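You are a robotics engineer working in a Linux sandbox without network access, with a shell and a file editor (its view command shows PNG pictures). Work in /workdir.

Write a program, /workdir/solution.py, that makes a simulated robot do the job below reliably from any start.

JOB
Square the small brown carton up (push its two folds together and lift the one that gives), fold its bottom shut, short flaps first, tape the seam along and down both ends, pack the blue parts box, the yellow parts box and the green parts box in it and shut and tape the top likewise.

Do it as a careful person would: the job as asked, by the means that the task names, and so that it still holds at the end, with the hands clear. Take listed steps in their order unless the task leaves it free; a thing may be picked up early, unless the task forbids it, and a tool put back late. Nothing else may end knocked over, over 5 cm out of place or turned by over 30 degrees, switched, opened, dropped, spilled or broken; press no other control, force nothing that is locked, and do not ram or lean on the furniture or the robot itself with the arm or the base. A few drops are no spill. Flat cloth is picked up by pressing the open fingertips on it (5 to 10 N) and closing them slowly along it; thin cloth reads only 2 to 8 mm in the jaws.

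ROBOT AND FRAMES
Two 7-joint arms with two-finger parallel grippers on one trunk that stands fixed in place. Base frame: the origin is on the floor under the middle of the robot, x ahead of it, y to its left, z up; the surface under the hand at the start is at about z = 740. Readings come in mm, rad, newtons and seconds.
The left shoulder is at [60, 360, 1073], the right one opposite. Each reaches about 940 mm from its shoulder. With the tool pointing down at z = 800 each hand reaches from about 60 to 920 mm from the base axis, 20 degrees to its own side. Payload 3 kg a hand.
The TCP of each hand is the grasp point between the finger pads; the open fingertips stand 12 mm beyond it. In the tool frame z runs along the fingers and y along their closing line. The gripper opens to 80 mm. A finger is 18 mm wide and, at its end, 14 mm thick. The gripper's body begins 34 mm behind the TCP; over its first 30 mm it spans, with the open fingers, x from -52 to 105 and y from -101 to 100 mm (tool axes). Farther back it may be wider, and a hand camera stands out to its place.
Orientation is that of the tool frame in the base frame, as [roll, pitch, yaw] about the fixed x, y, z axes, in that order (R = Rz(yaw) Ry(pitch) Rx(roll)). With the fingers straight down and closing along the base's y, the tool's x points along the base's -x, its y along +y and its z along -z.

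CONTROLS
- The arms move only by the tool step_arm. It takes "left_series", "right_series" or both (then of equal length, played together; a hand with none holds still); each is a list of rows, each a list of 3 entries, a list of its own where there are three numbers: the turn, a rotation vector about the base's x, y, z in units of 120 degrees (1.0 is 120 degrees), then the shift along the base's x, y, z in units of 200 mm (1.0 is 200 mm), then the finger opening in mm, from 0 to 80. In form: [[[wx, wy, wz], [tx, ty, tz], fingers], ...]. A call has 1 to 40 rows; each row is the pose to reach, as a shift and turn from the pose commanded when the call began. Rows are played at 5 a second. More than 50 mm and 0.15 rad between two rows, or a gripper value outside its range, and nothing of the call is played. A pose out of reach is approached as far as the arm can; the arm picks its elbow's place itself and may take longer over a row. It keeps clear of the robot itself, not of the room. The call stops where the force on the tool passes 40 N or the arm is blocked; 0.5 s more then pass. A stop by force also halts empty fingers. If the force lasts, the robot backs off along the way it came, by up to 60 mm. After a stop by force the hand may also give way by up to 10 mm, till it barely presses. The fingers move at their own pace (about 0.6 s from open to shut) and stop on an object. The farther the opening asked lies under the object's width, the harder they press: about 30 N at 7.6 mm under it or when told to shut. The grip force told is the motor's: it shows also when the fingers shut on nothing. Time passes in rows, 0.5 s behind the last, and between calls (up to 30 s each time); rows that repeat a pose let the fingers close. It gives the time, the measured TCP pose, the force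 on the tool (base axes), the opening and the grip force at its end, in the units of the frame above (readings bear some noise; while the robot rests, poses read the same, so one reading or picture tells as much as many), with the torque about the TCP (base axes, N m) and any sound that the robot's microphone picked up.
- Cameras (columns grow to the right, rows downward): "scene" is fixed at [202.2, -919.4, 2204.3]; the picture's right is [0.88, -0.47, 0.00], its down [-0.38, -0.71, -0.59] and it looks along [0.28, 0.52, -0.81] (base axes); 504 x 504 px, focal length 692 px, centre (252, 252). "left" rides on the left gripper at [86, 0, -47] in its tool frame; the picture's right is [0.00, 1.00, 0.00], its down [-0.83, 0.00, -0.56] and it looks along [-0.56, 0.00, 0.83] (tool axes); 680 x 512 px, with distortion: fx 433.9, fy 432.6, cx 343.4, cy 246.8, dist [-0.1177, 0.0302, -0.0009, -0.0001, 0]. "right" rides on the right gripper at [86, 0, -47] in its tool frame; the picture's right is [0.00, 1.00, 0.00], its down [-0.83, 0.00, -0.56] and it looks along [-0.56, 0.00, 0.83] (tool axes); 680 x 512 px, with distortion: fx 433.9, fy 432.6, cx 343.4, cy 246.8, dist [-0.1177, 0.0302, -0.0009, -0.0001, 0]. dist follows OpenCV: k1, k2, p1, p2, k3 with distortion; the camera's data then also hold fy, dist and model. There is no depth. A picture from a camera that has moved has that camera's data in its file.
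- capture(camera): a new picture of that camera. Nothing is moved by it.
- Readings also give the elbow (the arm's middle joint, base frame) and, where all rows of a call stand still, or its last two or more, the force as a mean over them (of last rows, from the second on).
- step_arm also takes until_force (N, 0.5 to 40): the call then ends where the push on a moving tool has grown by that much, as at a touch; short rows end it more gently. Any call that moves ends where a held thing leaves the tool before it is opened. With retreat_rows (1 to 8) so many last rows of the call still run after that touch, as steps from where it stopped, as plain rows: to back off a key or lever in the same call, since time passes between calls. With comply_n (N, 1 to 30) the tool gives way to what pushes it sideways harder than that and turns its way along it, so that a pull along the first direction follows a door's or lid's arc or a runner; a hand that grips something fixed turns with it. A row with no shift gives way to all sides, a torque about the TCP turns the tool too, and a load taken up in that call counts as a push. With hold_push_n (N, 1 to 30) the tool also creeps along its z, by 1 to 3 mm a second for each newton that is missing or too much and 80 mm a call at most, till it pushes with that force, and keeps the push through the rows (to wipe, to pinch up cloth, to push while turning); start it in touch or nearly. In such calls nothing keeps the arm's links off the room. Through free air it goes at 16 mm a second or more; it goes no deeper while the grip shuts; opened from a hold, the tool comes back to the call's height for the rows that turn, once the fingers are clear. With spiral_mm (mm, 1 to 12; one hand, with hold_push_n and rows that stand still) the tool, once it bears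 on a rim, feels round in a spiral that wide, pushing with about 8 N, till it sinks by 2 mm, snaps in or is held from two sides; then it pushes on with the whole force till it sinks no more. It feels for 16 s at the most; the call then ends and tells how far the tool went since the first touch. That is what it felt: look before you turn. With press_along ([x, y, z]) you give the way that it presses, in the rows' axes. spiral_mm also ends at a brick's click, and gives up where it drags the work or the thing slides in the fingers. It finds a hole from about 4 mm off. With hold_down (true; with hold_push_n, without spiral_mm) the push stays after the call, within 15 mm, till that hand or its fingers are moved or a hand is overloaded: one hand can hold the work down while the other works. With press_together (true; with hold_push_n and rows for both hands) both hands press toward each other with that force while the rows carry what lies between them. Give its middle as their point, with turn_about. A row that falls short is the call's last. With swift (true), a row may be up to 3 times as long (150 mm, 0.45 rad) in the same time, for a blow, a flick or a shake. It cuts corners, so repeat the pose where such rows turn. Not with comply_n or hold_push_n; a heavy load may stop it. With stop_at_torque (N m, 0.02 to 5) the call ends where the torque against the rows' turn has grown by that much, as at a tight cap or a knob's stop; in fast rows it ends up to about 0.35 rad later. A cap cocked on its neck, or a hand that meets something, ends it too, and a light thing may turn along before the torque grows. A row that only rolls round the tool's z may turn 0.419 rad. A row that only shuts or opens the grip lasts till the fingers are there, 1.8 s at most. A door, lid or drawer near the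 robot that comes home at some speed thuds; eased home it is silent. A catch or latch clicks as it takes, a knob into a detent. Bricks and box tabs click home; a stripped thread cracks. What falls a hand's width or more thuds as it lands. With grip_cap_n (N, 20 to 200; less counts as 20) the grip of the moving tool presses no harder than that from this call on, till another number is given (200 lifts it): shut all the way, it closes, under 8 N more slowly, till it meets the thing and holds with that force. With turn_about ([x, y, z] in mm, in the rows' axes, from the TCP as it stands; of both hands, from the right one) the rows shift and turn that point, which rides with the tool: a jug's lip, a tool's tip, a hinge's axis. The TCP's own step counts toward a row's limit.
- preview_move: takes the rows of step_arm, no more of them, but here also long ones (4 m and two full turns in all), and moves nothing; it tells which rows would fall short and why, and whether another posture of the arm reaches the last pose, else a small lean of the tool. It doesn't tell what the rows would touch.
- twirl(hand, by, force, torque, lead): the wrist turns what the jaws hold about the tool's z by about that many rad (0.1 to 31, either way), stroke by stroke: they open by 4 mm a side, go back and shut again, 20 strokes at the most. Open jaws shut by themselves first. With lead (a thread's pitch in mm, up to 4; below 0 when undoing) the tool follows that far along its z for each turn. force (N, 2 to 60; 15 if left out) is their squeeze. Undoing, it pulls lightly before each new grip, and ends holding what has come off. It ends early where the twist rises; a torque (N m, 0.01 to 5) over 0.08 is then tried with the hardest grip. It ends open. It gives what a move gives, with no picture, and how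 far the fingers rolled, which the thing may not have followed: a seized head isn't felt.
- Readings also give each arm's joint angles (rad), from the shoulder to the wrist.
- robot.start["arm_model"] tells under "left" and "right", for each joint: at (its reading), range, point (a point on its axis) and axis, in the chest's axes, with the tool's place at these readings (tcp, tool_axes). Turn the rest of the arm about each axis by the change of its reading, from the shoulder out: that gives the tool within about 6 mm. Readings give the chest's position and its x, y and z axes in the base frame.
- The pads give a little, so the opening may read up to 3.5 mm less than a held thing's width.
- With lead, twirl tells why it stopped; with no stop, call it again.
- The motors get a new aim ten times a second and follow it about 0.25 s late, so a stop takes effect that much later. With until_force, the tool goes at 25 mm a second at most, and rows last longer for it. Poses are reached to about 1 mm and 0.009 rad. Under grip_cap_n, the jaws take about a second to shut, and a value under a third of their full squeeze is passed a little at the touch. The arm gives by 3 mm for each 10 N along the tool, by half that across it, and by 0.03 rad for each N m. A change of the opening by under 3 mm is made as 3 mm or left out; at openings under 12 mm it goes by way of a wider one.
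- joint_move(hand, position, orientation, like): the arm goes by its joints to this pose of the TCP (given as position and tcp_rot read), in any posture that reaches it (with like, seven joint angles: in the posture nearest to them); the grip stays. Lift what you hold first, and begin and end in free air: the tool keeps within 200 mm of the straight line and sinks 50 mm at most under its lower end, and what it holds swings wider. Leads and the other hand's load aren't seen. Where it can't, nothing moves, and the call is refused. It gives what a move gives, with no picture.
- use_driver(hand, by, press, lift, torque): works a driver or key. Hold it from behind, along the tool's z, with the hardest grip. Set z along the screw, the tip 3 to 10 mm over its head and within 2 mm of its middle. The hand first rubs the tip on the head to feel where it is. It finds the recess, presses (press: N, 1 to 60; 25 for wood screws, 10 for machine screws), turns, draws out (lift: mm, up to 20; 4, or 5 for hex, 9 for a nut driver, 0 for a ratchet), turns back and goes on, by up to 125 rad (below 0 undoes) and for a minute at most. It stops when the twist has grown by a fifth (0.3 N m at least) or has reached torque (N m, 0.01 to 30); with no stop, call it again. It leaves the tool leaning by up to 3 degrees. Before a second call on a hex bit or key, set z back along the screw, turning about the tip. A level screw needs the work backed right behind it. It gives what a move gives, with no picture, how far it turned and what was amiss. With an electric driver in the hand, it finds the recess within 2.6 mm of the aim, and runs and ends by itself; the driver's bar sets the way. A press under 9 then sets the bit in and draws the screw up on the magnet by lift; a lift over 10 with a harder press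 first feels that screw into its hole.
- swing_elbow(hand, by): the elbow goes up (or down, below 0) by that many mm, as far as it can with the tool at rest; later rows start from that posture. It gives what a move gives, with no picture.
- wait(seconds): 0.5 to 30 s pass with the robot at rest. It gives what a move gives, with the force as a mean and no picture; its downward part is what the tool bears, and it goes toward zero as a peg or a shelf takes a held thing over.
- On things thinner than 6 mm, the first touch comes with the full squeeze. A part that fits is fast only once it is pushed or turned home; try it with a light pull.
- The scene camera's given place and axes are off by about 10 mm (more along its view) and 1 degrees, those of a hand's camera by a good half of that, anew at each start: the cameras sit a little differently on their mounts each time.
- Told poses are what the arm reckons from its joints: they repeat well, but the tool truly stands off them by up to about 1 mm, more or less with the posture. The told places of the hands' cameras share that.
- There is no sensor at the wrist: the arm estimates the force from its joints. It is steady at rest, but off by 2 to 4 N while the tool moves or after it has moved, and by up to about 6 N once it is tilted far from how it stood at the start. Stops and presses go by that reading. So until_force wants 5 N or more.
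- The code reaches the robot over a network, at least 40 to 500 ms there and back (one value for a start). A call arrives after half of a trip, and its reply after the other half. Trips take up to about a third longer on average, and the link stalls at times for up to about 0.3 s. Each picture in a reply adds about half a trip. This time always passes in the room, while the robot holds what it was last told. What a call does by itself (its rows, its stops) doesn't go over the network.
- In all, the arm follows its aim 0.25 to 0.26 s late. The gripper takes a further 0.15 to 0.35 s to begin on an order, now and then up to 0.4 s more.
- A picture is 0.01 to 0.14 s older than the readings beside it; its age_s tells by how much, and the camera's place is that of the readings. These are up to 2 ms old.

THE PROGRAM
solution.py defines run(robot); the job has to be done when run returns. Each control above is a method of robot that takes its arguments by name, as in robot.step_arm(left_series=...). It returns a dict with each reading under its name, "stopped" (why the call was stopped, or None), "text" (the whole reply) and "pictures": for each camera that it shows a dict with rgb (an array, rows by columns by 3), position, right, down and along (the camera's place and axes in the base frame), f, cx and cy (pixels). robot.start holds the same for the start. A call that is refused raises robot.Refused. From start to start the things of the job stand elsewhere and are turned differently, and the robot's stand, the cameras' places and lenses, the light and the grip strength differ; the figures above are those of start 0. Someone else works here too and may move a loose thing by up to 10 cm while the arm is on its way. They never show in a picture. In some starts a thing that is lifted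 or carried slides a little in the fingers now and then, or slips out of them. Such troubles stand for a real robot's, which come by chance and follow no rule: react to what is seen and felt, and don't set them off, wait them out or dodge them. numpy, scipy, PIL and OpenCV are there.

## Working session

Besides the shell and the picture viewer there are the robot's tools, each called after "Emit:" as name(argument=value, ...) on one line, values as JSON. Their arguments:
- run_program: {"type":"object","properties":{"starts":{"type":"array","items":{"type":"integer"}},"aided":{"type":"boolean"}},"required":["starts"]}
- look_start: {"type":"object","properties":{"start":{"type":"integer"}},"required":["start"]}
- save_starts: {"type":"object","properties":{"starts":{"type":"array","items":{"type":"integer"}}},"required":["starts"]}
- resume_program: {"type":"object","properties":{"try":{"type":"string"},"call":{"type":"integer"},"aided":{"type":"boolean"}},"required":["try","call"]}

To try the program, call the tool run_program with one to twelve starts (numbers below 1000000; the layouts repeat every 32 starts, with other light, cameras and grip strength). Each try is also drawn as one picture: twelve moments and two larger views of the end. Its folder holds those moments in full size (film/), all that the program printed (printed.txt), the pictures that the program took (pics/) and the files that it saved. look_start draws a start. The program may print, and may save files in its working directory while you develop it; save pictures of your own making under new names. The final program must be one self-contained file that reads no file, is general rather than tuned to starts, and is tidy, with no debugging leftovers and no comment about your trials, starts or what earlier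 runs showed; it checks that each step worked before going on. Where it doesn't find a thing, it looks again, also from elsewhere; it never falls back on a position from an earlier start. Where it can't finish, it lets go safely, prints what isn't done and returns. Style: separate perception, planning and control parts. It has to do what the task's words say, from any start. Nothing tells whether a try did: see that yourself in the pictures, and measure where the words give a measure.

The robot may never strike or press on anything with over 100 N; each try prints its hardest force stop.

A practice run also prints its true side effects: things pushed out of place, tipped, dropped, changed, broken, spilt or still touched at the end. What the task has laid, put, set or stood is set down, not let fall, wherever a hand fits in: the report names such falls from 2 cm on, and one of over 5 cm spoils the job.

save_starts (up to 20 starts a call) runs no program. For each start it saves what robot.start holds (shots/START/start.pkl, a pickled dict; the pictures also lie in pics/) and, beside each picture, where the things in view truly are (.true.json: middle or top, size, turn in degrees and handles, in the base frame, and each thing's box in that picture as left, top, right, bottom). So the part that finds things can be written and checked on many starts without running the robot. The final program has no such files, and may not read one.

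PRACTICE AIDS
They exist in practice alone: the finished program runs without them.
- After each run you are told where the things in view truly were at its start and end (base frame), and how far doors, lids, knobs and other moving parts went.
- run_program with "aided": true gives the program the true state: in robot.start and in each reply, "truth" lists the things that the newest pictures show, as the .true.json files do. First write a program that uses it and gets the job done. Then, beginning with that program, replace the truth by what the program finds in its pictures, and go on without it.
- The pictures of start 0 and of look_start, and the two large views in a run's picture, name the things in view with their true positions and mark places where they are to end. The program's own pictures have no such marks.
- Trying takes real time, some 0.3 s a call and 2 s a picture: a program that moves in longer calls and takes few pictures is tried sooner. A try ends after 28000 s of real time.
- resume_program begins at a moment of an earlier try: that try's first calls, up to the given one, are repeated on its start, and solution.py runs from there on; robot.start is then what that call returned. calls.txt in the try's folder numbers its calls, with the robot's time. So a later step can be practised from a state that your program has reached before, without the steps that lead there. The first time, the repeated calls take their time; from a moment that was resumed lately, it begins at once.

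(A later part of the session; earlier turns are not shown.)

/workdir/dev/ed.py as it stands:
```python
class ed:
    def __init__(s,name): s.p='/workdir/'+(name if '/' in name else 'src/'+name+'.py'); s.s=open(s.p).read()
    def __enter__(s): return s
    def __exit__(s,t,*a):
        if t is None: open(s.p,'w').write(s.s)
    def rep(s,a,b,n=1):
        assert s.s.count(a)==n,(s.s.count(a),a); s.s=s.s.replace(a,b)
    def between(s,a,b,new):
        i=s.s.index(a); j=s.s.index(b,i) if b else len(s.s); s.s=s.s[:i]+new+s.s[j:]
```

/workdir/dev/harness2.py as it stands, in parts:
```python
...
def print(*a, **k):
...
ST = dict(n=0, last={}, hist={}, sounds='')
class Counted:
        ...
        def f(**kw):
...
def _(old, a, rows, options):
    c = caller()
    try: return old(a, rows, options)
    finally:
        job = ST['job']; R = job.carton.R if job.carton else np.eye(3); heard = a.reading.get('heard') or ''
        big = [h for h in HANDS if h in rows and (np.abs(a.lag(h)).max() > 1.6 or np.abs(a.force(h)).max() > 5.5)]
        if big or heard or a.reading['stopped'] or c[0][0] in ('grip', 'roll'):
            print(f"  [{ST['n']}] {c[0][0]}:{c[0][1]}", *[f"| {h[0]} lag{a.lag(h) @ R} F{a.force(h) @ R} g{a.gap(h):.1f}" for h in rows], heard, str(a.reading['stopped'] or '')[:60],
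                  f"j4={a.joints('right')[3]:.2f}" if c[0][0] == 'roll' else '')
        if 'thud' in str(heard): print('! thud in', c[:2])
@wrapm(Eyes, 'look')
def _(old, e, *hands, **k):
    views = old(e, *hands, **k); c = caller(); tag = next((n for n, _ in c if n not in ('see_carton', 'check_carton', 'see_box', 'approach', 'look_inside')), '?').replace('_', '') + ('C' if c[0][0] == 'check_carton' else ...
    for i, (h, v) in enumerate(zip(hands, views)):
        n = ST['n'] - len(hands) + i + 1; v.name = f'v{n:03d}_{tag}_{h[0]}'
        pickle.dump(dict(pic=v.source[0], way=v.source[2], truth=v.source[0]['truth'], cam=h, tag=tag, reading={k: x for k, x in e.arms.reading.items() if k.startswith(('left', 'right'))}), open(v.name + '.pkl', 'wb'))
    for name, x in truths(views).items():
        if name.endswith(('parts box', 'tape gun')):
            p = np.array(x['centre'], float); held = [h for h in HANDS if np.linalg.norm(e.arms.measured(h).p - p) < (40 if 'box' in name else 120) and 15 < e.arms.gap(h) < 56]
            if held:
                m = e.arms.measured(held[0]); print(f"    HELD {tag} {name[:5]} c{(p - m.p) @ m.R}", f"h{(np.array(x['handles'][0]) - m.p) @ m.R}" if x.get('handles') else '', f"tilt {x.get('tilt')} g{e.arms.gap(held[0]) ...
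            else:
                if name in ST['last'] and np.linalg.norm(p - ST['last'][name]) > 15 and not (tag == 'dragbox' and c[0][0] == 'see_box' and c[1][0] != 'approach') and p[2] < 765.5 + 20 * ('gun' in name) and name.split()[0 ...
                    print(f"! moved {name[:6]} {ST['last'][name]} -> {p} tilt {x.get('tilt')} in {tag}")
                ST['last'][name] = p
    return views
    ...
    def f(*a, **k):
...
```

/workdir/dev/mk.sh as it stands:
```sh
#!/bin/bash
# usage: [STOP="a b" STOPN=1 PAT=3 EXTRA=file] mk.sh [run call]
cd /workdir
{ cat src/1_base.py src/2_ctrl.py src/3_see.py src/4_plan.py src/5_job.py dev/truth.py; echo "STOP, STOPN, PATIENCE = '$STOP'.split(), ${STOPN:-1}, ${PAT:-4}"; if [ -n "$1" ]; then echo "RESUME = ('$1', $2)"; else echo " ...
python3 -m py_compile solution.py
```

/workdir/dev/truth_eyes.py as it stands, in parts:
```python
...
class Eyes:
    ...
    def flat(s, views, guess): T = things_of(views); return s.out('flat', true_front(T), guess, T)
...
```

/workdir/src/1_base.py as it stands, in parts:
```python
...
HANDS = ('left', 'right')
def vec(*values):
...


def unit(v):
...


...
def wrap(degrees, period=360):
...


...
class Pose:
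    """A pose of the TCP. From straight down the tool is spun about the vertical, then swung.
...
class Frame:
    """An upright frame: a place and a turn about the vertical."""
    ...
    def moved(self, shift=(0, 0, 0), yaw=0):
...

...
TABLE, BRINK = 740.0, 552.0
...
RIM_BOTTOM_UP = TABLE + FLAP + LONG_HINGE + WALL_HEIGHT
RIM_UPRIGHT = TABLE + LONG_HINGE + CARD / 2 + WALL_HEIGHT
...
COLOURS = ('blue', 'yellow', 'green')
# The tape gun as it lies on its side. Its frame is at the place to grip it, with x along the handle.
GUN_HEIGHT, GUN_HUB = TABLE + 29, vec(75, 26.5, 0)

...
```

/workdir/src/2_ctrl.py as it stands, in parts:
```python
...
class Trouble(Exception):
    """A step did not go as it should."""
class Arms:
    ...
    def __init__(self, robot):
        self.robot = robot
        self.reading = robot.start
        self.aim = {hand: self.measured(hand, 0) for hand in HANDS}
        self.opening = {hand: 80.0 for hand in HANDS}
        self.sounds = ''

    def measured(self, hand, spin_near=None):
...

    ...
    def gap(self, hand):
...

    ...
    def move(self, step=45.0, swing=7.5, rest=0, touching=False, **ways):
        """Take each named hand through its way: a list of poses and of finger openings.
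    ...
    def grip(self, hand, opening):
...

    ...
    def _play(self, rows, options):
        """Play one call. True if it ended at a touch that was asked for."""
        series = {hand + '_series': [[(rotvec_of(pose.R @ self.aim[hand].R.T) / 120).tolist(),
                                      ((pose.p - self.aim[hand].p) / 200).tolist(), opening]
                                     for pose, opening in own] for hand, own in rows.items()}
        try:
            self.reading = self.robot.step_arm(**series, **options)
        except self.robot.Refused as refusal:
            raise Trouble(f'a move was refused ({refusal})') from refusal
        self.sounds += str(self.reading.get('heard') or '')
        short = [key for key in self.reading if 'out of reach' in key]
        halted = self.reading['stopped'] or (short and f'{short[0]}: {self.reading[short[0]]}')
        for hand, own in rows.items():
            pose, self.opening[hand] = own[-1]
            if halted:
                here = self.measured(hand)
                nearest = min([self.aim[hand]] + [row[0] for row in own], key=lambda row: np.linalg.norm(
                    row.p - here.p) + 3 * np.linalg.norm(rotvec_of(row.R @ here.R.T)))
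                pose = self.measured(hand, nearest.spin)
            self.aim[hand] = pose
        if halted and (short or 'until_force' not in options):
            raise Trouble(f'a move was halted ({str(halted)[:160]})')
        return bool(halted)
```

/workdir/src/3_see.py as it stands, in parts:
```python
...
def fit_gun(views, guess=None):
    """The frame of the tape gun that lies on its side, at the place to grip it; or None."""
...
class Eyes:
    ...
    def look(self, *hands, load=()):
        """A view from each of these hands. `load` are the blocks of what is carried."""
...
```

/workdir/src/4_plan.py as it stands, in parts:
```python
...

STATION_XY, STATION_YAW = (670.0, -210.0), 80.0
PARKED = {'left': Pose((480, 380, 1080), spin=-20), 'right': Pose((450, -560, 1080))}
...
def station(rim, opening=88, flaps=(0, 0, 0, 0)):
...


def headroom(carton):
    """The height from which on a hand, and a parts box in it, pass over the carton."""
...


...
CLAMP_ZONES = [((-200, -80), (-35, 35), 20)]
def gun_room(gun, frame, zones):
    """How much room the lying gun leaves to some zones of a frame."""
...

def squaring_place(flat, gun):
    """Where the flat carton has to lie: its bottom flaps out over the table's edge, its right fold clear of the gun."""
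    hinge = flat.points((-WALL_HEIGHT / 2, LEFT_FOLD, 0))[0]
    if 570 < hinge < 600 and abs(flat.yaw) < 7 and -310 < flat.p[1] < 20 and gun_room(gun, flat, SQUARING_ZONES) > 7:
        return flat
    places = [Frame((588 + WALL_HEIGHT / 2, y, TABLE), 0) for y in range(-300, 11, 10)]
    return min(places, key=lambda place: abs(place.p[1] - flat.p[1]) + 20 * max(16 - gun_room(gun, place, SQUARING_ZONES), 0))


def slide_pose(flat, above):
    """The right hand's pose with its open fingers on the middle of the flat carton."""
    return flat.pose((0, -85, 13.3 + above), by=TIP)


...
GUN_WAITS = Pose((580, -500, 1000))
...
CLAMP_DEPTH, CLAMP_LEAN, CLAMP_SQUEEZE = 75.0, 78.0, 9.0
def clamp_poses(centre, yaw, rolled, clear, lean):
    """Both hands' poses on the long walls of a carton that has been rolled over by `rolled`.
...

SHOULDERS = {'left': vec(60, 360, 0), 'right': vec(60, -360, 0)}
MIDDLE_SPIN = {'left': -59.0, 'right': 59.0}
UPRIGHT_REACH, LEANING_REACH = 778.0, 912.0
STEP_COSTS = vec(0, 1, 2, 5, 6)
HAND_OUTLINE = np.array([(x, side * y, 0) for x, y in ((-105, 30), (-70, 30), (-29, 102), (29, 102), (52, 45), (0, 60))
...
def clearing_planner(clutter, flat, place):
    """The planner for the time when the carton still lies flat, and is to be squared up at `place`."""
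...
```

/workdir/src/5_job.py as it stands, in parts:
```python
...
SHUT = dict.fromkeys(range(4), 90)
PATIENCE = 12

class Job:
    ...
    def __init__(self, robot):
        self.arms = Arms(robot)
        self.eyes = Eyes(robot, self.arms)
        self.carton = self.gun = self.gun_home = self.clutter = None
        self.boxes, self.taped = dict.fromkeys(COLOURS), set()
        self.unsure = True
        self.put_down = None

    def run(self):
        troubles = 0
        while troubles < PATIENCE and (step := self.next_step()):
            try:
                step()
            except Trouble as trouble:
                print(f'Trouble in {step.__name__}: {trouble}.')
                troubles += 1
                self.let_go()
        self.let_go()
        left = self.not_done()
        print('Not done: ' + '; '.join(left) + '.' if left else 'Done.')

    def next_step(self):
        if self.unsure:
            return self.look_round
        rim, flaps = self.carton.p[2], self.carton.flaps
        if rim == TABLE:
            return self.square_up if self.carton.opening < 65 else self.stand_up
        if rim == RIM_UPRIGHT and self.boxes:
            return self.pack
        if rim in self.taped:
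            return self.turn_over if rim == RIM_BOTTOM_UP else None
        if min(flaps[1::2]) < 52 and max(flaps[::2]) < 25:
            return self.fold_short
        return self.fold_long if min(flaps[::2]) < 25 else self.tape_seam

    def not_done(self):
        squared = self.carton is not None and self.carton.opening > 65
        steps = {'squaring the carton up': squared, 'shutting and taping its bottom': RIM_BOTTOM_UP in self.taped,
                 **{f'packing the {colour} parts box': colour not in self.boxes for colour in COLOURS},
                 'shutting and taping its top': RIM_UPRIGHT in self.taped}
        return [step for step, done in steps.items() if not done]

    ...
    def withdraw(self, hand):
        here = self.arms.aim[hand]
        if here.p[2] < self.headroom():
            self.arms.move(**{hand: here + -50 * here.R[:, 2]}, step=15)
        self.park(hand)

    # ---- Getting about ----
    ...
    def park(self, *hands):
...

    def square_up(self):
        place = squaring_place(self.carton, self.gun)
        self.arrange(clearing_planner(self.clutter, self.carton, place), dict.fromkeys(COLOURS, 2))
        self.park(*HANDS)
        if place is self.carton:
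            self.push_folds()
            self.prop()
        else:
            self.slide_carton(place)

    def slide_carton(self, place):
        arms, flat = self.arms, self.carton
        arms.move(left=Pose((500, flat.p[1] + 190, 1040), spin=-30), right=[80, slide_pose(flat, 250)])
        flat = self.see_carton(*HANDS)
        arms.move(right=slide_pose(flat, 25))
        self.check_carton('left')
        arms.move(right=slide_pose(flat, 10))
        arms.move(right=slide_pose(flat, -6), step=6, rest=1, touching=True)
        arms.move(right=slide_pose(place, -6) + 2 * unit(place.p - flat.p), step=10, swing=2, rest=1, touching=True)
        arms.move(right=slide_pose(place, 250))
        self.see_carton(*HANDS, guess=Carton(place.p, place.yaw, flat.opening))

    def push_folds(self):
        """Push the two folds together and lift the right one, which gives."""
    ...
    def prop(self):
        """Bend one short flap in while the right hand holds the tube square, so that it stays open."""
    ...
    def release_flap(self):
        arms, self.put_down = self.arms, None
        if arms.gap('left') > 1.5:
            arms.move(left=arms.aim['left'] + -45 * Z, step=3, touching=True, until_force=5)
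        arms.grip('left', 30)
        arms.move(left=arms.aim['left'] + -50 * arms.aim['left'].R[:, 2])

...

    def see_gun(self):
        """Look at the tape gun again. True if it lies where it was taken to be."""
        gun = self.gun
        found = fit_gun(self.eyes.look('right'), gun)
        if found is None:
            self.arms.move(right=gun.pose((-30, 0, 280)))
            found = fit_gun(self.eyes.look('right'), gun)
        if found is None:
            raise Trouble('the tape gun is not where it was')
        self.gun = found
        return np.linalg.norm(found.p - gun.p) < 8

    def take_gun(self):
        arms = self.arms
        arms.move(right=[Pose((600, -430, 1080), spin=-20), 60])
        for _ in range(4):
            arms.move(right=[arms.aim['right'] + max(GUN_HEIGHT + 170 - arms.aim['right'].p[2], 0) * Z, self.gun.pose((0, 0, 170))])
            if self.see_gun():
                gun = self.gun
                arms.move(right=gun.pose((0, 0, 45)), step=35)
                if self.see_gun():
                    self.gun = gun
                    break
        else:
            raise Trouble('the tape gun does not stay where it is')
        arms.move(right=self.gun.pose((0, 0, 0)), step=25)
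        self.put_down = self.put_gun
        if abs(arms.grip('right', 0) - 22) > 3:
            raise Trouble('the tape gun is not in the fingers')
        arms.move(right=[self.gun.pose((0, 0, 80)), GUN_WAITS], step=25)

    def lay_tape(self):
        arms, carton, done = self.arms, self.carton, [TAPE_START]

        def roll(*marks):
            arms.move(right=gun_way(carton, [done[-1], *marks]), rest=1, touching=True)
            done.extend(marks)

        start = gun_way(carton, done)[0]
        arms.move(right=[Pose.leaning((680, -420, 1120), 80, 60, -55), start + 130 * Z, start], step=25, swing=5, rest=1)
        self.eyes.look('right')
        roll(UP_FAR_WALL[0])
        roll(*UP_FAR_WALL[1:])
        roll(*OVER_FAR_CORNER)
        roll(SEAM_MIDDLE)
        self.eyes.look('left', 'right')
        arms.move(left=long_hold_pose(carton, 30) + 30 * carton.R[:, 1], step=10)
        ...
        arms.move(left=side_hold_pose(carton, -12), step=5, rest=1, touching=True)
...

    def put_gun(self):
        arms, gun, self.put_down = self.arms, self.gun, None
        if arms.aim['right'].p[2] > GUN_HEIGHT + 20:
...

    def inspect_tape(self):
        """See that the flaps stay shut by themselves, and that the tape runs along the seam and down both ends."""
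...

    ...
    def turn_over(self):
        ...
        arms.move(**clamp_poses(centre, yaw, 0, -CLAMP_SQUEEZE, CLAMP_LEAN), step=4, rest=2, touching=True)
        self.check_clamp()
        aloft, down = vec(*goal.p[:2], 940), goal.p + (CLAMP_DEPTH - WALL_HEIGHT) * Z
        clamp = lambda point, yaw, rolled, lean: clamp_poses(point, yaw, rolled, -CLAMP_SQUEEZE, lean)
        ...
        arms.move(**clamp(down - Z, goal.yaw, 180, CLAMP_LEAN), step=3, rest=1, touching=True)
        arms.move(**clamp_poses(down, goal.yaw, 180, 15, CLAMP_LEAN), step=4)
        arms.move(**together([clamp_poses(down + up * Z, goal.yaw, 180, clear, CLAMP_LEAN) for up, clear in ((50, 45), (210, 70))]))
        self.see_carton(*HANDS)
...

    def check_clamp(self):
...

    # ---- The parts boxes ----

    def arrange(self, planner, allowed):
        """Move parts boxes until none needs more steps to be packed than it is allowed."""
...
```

```bash
cd /workdir; cp -r src dev/src_ctx7; python3 - <<'E'
import sys; sys.path.insert(0,'dev')
from ed import ed
with ed('4_plan') as f:
    f.rep("""def squaring_place(flat, gun):""","""def gun_in_reach(gun):
    \"\"\"The place nearest to the gun's at which the right hand can take it from straight above.\"\"\"
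    out = (gun.p - SHOULDERS['right']) * (1, 1, 0)
    excess = np.linalg.norm(out) - UPRIGHT_REACH
    return gun if excess < 0 else Frame(gun.p - (excess + 14) * unit(out), gun.yaw)


def gun_rest(home):
    \"\"\"Where to keep the gun while it is still needed: near its home, in reach, and out of the way of turning the carton over.\"\"\"
    places = [gun_in_reach(Frame(home.p - aside * Y, home.yaw)) for aside in range(0, 121, 15)]
    return next((place for place in places if gun_room(place, station(RIM_UPRIGHT), CLAMP_ZONES) > 15), places[-1])


def squaring_place(flat, gun):""")
    f.rep("""def slide_pose(flat, above):""","""def beyond(start, goal, extra):
    \"\"\"A frame a little past the goal, to make up for what the arm and the fingertips give.\"\"\"
    return Frame(goal.p + extra * unit(goal.p - start.p), goal.yaw + 0.4 * extra * np.clip(goal.yaw - start.yaw, -1, 1))


def slide_pose(flat, above):""")
    f.rep("""SHOULDERS = {'left': vec(60, 360, 0), 'right': vec(60, -360, 0)}
""","")
    f.rep("""UPRIGHT_REACH, LEANING_REACH = 778.0, 912.0
""","")
    f.rep("""STATION_XY, STATION_YAW =""","""SHOULDERS = {'left': vec(60, 360, 0), 'right': vec(60, -360, 0)}
UPRIGHT_REACH, LEANING_REACH = 778.0, 912.0
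STATION_XY, STATION_YAW =""")
with ed('2_ctrl') as f:
    f.rep("        self.sounds = ''\n","")
    f.rep("        self.sounds += str(self.reading.get('heard') or '')\n","")
with ed('5_job') as f:
    f.rep("""        troubles = 0
        while troubles < PATIENCE and (step := self.next_step()):
            try:""","""        troubles = 0
        for _ in range(MOST_STEPS):
            step = self.next_step()
            if step is None or troubles == PATIENCE:
                break
            try:""")
    f.rep("PATIENCE = 12","PATIENCE, MOST_STEPS = 12, 90")
    f.rep("""            return self.turn_over if rim == RIM_BOTTOM_UP else None
""","""            return self.turn_over if rim == RIM_BOTTOM_UP else None if self.gun_is_home() else self.return_gun
""")
    f.rep("""                 'shutting and taping its top': RIM_UPRIGHT in self.taped}""","""                 'shutting and taping its top': RIM_UPRIGHT in self.taped, 'putting the tape gun back': self.gun_is_home()}""")
    f.rep("""        here = self.arms.aim[hand]
        if here.p[2] < self.headroom():
            self.arms.move(**{hand: here + -50 * here.R[:, 2]}, step=15)
""","""        here = self.arms.aim[hand]
        if here.p[2] < self.headroom():
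            on_top = self.carton is not None and TABLE < self.carton.p[2] < here.p[2] + 15
            self.arms.move(**{hand: here + 50 * (Z if on_top else -here.R[:, 2])}, step=15)
""")
    f.between("    def square_up(self):","        arms, flat = self.arms, self.carton\n        arms.move(left=Pose((500, flat","""    def square_up(self):
        for extra in (6, 8, 11, 15, 20):
            place = squaring_place(self.carton, self.gun)
            self.arrange(clearing_planner(self.clutter, self.carton, place), dict.fromkeys(COLOURS, 2))
            self.park(*HANDS)
            if place is self.carton:
                self.push_folds()
                return self.prop()
            self.slide_carton(place, extra)
        raise Trouble('the flat carton does not slide into place')

    def slide_carton(self, place, extra):
""")
    f.rep("arms.move(right=slide_pose(place, -6) + 2 * unit(place.p - flat.p), step=10, swing=2, rest=1, touching=True)\n        arms.move(right=slide_pose(place, 250))",
          "arms.move(right=slide_pose(beyond(flat, place, extra), -6), step=10, swing=2, rest=1, touching=True)\n        arms.move(right=[slide_pose(place, 5), slide_pose(place, 250)])")
    f.between("    def see_gun(self):","    def lay_tape(self):","""    def see_gun(self):
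        \"\"\"Look at the tape gun again. True if it lies where it was taken to be; else it now belongs where it was moved to.\"\"\"
        gun = self.gun
        found = fit_gun(self.eyes.look('right'), gun)
        if found is None:
            self.arms.move(right=gun_in_reach(gun).pose((-30, 0, 280)))
            found = fit_gun(self.eyes.look('right'), gun)
        if found is None:
            raise Trouble('the tape gun is not where it was')
        self.gun, moved = found, np.linalg.norm(found.p - gun.p)
        if moved > 20:
            self.gun_home = found
        return moved < 8

    def grasp_gun(self, back):
        \"\"\"Shut the fingers on the gun's handle, `back` from the usual place. False if the gun has been moved.\"\"\"
        arms, pose = self.arms, lambda above: self.gun.pose((-back, 0, above))
        arms.opening['right'] = 60
        arms.move(right=[arms.aim['right'] + max(pose(170).p[2] - arms.aim['right'].p[2], 0) * Z, pose(170)])
        if not self.see_gun():
            return False
        gun = self.gun
        arms.move(right=pose(45), step=35)
        if not self.see_gun():
            return False
        self.gun = gun
        arms.move(right=pose(0), step=25)
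        self.put_down = lambda: arms.grip('right', 60)
        if abs(arms.grip('right', 0) - GUN_HANDLE) > 3:
            raise Trouble('the tape gun is not in the fingers')
        return True

    def release_gun(self, place):
        self.put_down = None
        self.arms.grip('right', 60)
        self.arms.move(right=self.arms.aim['right'] + 170 * Z)
        self.gun = fit_gun(self.eyes.look('right'), place) or place

    def slide_gun(self, place):
        \"\"\"Slide the gun over the table by the end of its handle, which is nearer to the robot.\"\"\"
        if self.grasp_gun(85):
            self.arms.move(right=place.pose((-85, 0, 0)), step=10, swing=3, rest=1, touching=True)
            self.release_gun(place)

    def take_gun(self):
        self.arms.move(right=Pose((600, -430, 1080), spin=-20))
        for _ in range(6):
            if gun_in_reach(self.gun) is not self.gun:
                self.slide_gun(gun_in_reach(self.gun))
            elif self.grasp_gun(0):
                self.put_down = self.put_gun
                return self.arms.move(right=[self.gun.pose((0, 0, 80)), GUN_WAITS], step=25)
        raise Trouble('the tape gun does not stay where it is')

    def put_gun(self):
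        arms, place = self.arms, gun_rest(self.gun_home)
        if arms.gap('right') > GUN_HANDLE / 2:
            if np.linalg.norm(arms.aim['right'].swing) > 20:
                arms.move(right=[arms.aim['right'] + 100 * Z, GUN_WAITS + 130 * Z, GUN_WAITS], step=25, swing=5)
            arms.move(right=[place.pose((0, 0, 80)), place.pose((0, 0, 15))], step=30, swing=6)
            arms.move(right=place.pose((0, 0, -1)), step=4, rest=1, touching=True)
            self.release_gun(place)

    def gun_is_home(self):
        gun, home = self.gun, self.gun_home
        return home is None or np.linalg.norm(gun.p - home.p) < 22 and abs(wrap(gun.yaw - home.yaw)) < 12

    def return_gun(self):
        self.park(*HANDS)
        self.slide_gun(self.gun_home)

""")
    f.between("    def put_gun(self):\n        arms, gun, self.put_down","    def inspect_tape","")
    f.rep("""        arms, self.put_down = self.arms, None
        if np.linalg.norm(arms.aim[hand].p - pose.p) > 30:""","""        arms, self.put_down = self.arms, None
        if arms.gap(hand) < 20:
            return
        if np.linalg.norm(arms.aim[hand].p - pose.p) > 30:""")
    f.rep("""        self.check_clamp()
        aloft, down =""","""        self.put_down = self.lower_clamp
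        self.check_clamp()
        aloft, down =""")
    f.rep("""        arms.move(**clamp_poses(down, goal.yaw, 180, 15, CLAMP_LEAN), step=4)
""","""        self.put_down = None
        arms.move(**clamp_poses(down, goal.yaw, 180, 15, CLAMP_LEAN), step=4)
""")
    f.rep("""    # ---- The parts boxes ----""","""    def lower_clamp(self):
        aims = self.arms.aim
        self.arms.move(**{hand: aims[hand] + min(TABLE + 85 - aims[hand].p[2], 0) * Z for hand in HANDS}, step=5, touching=True, until_force=6)
        self.arms.move(**{hand: aims[hand] + -25 * aims[hand].R[:, 2] for hand in HANDS}, step=5)

    # ---- The parts boxes ----""")
with ed('1_base') as f:
    f.rep("GUN_HEIGHT, GUN_HUB = TABLE + 29, vec(75, 26.5, 0)","GUN_HEIGHT, GUN_HUB, GUN_HANDLE = TABLE + 29, vec(75, 26.5, 0), 22.0")
with ed('dev/harness2.py') as f:
    f.rep("""        if 'thud' in""","""        for x in a.reading.get('truth') or []:
            for h in rows:
                if x['name'].endswith(('parts box', 'tape gun')) and 15 < a.gap(h) < 56 and a.opening[h] == 0:
                    m = a.measured(h); p = (np.array(x['centre'], float) - m.p) @ m.R
                    if np.linalg.norm(p) < (45 if 'box' in x['name'] else 140): print(f"    [{ST['n']}] inhand {c[0][0]} {x['name'][:5]} c{p}", f"h{(np.array(x['handles'][0]) - m.p) @ m.R}" if x.get('handles') else '', f"tilt {x.get('tilt')} g{a.gap(h):.1f} z{m.p[2]:.0f}")
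        if 'left the tool' in str(a.reading['stopped']): print('! slip at', [a.measured(h).p.round() for h in rows], c[:2], heard)
        if 'thud' in""")
    f.rep("'approach', 'look_inside')","'approach', 'look_inside', 'see_gun')")
    f.rep("and tag != 'pack'","and tag not in ('pack', 'releasegun')")
    f.rep("name.split()[0] in (*ST['job'].boxes, 'tape')","name.split()[0] in (*ST['job'].boxes, 'red')")
E
grep -n "PATIENCE" dev/mk.sh; PAT=5 dev/mk.sh
```

```text
4:{ cat src/1_base.py src/2_ctrl.py src/3_see.py src/4_plan.py src/5_job.py dev/truth.py; echo "STOP, STOPN, PATIENCE = '$STOP'.split(), ${STOPN:-1}, ${PAT:-4}"; if [ -n "$1" ]; then echo "RESUME = ('$1', $2)"; else echo "RESUME = None"; fi; cat dev/harness2.py $EXTRA; } > solution.py
```

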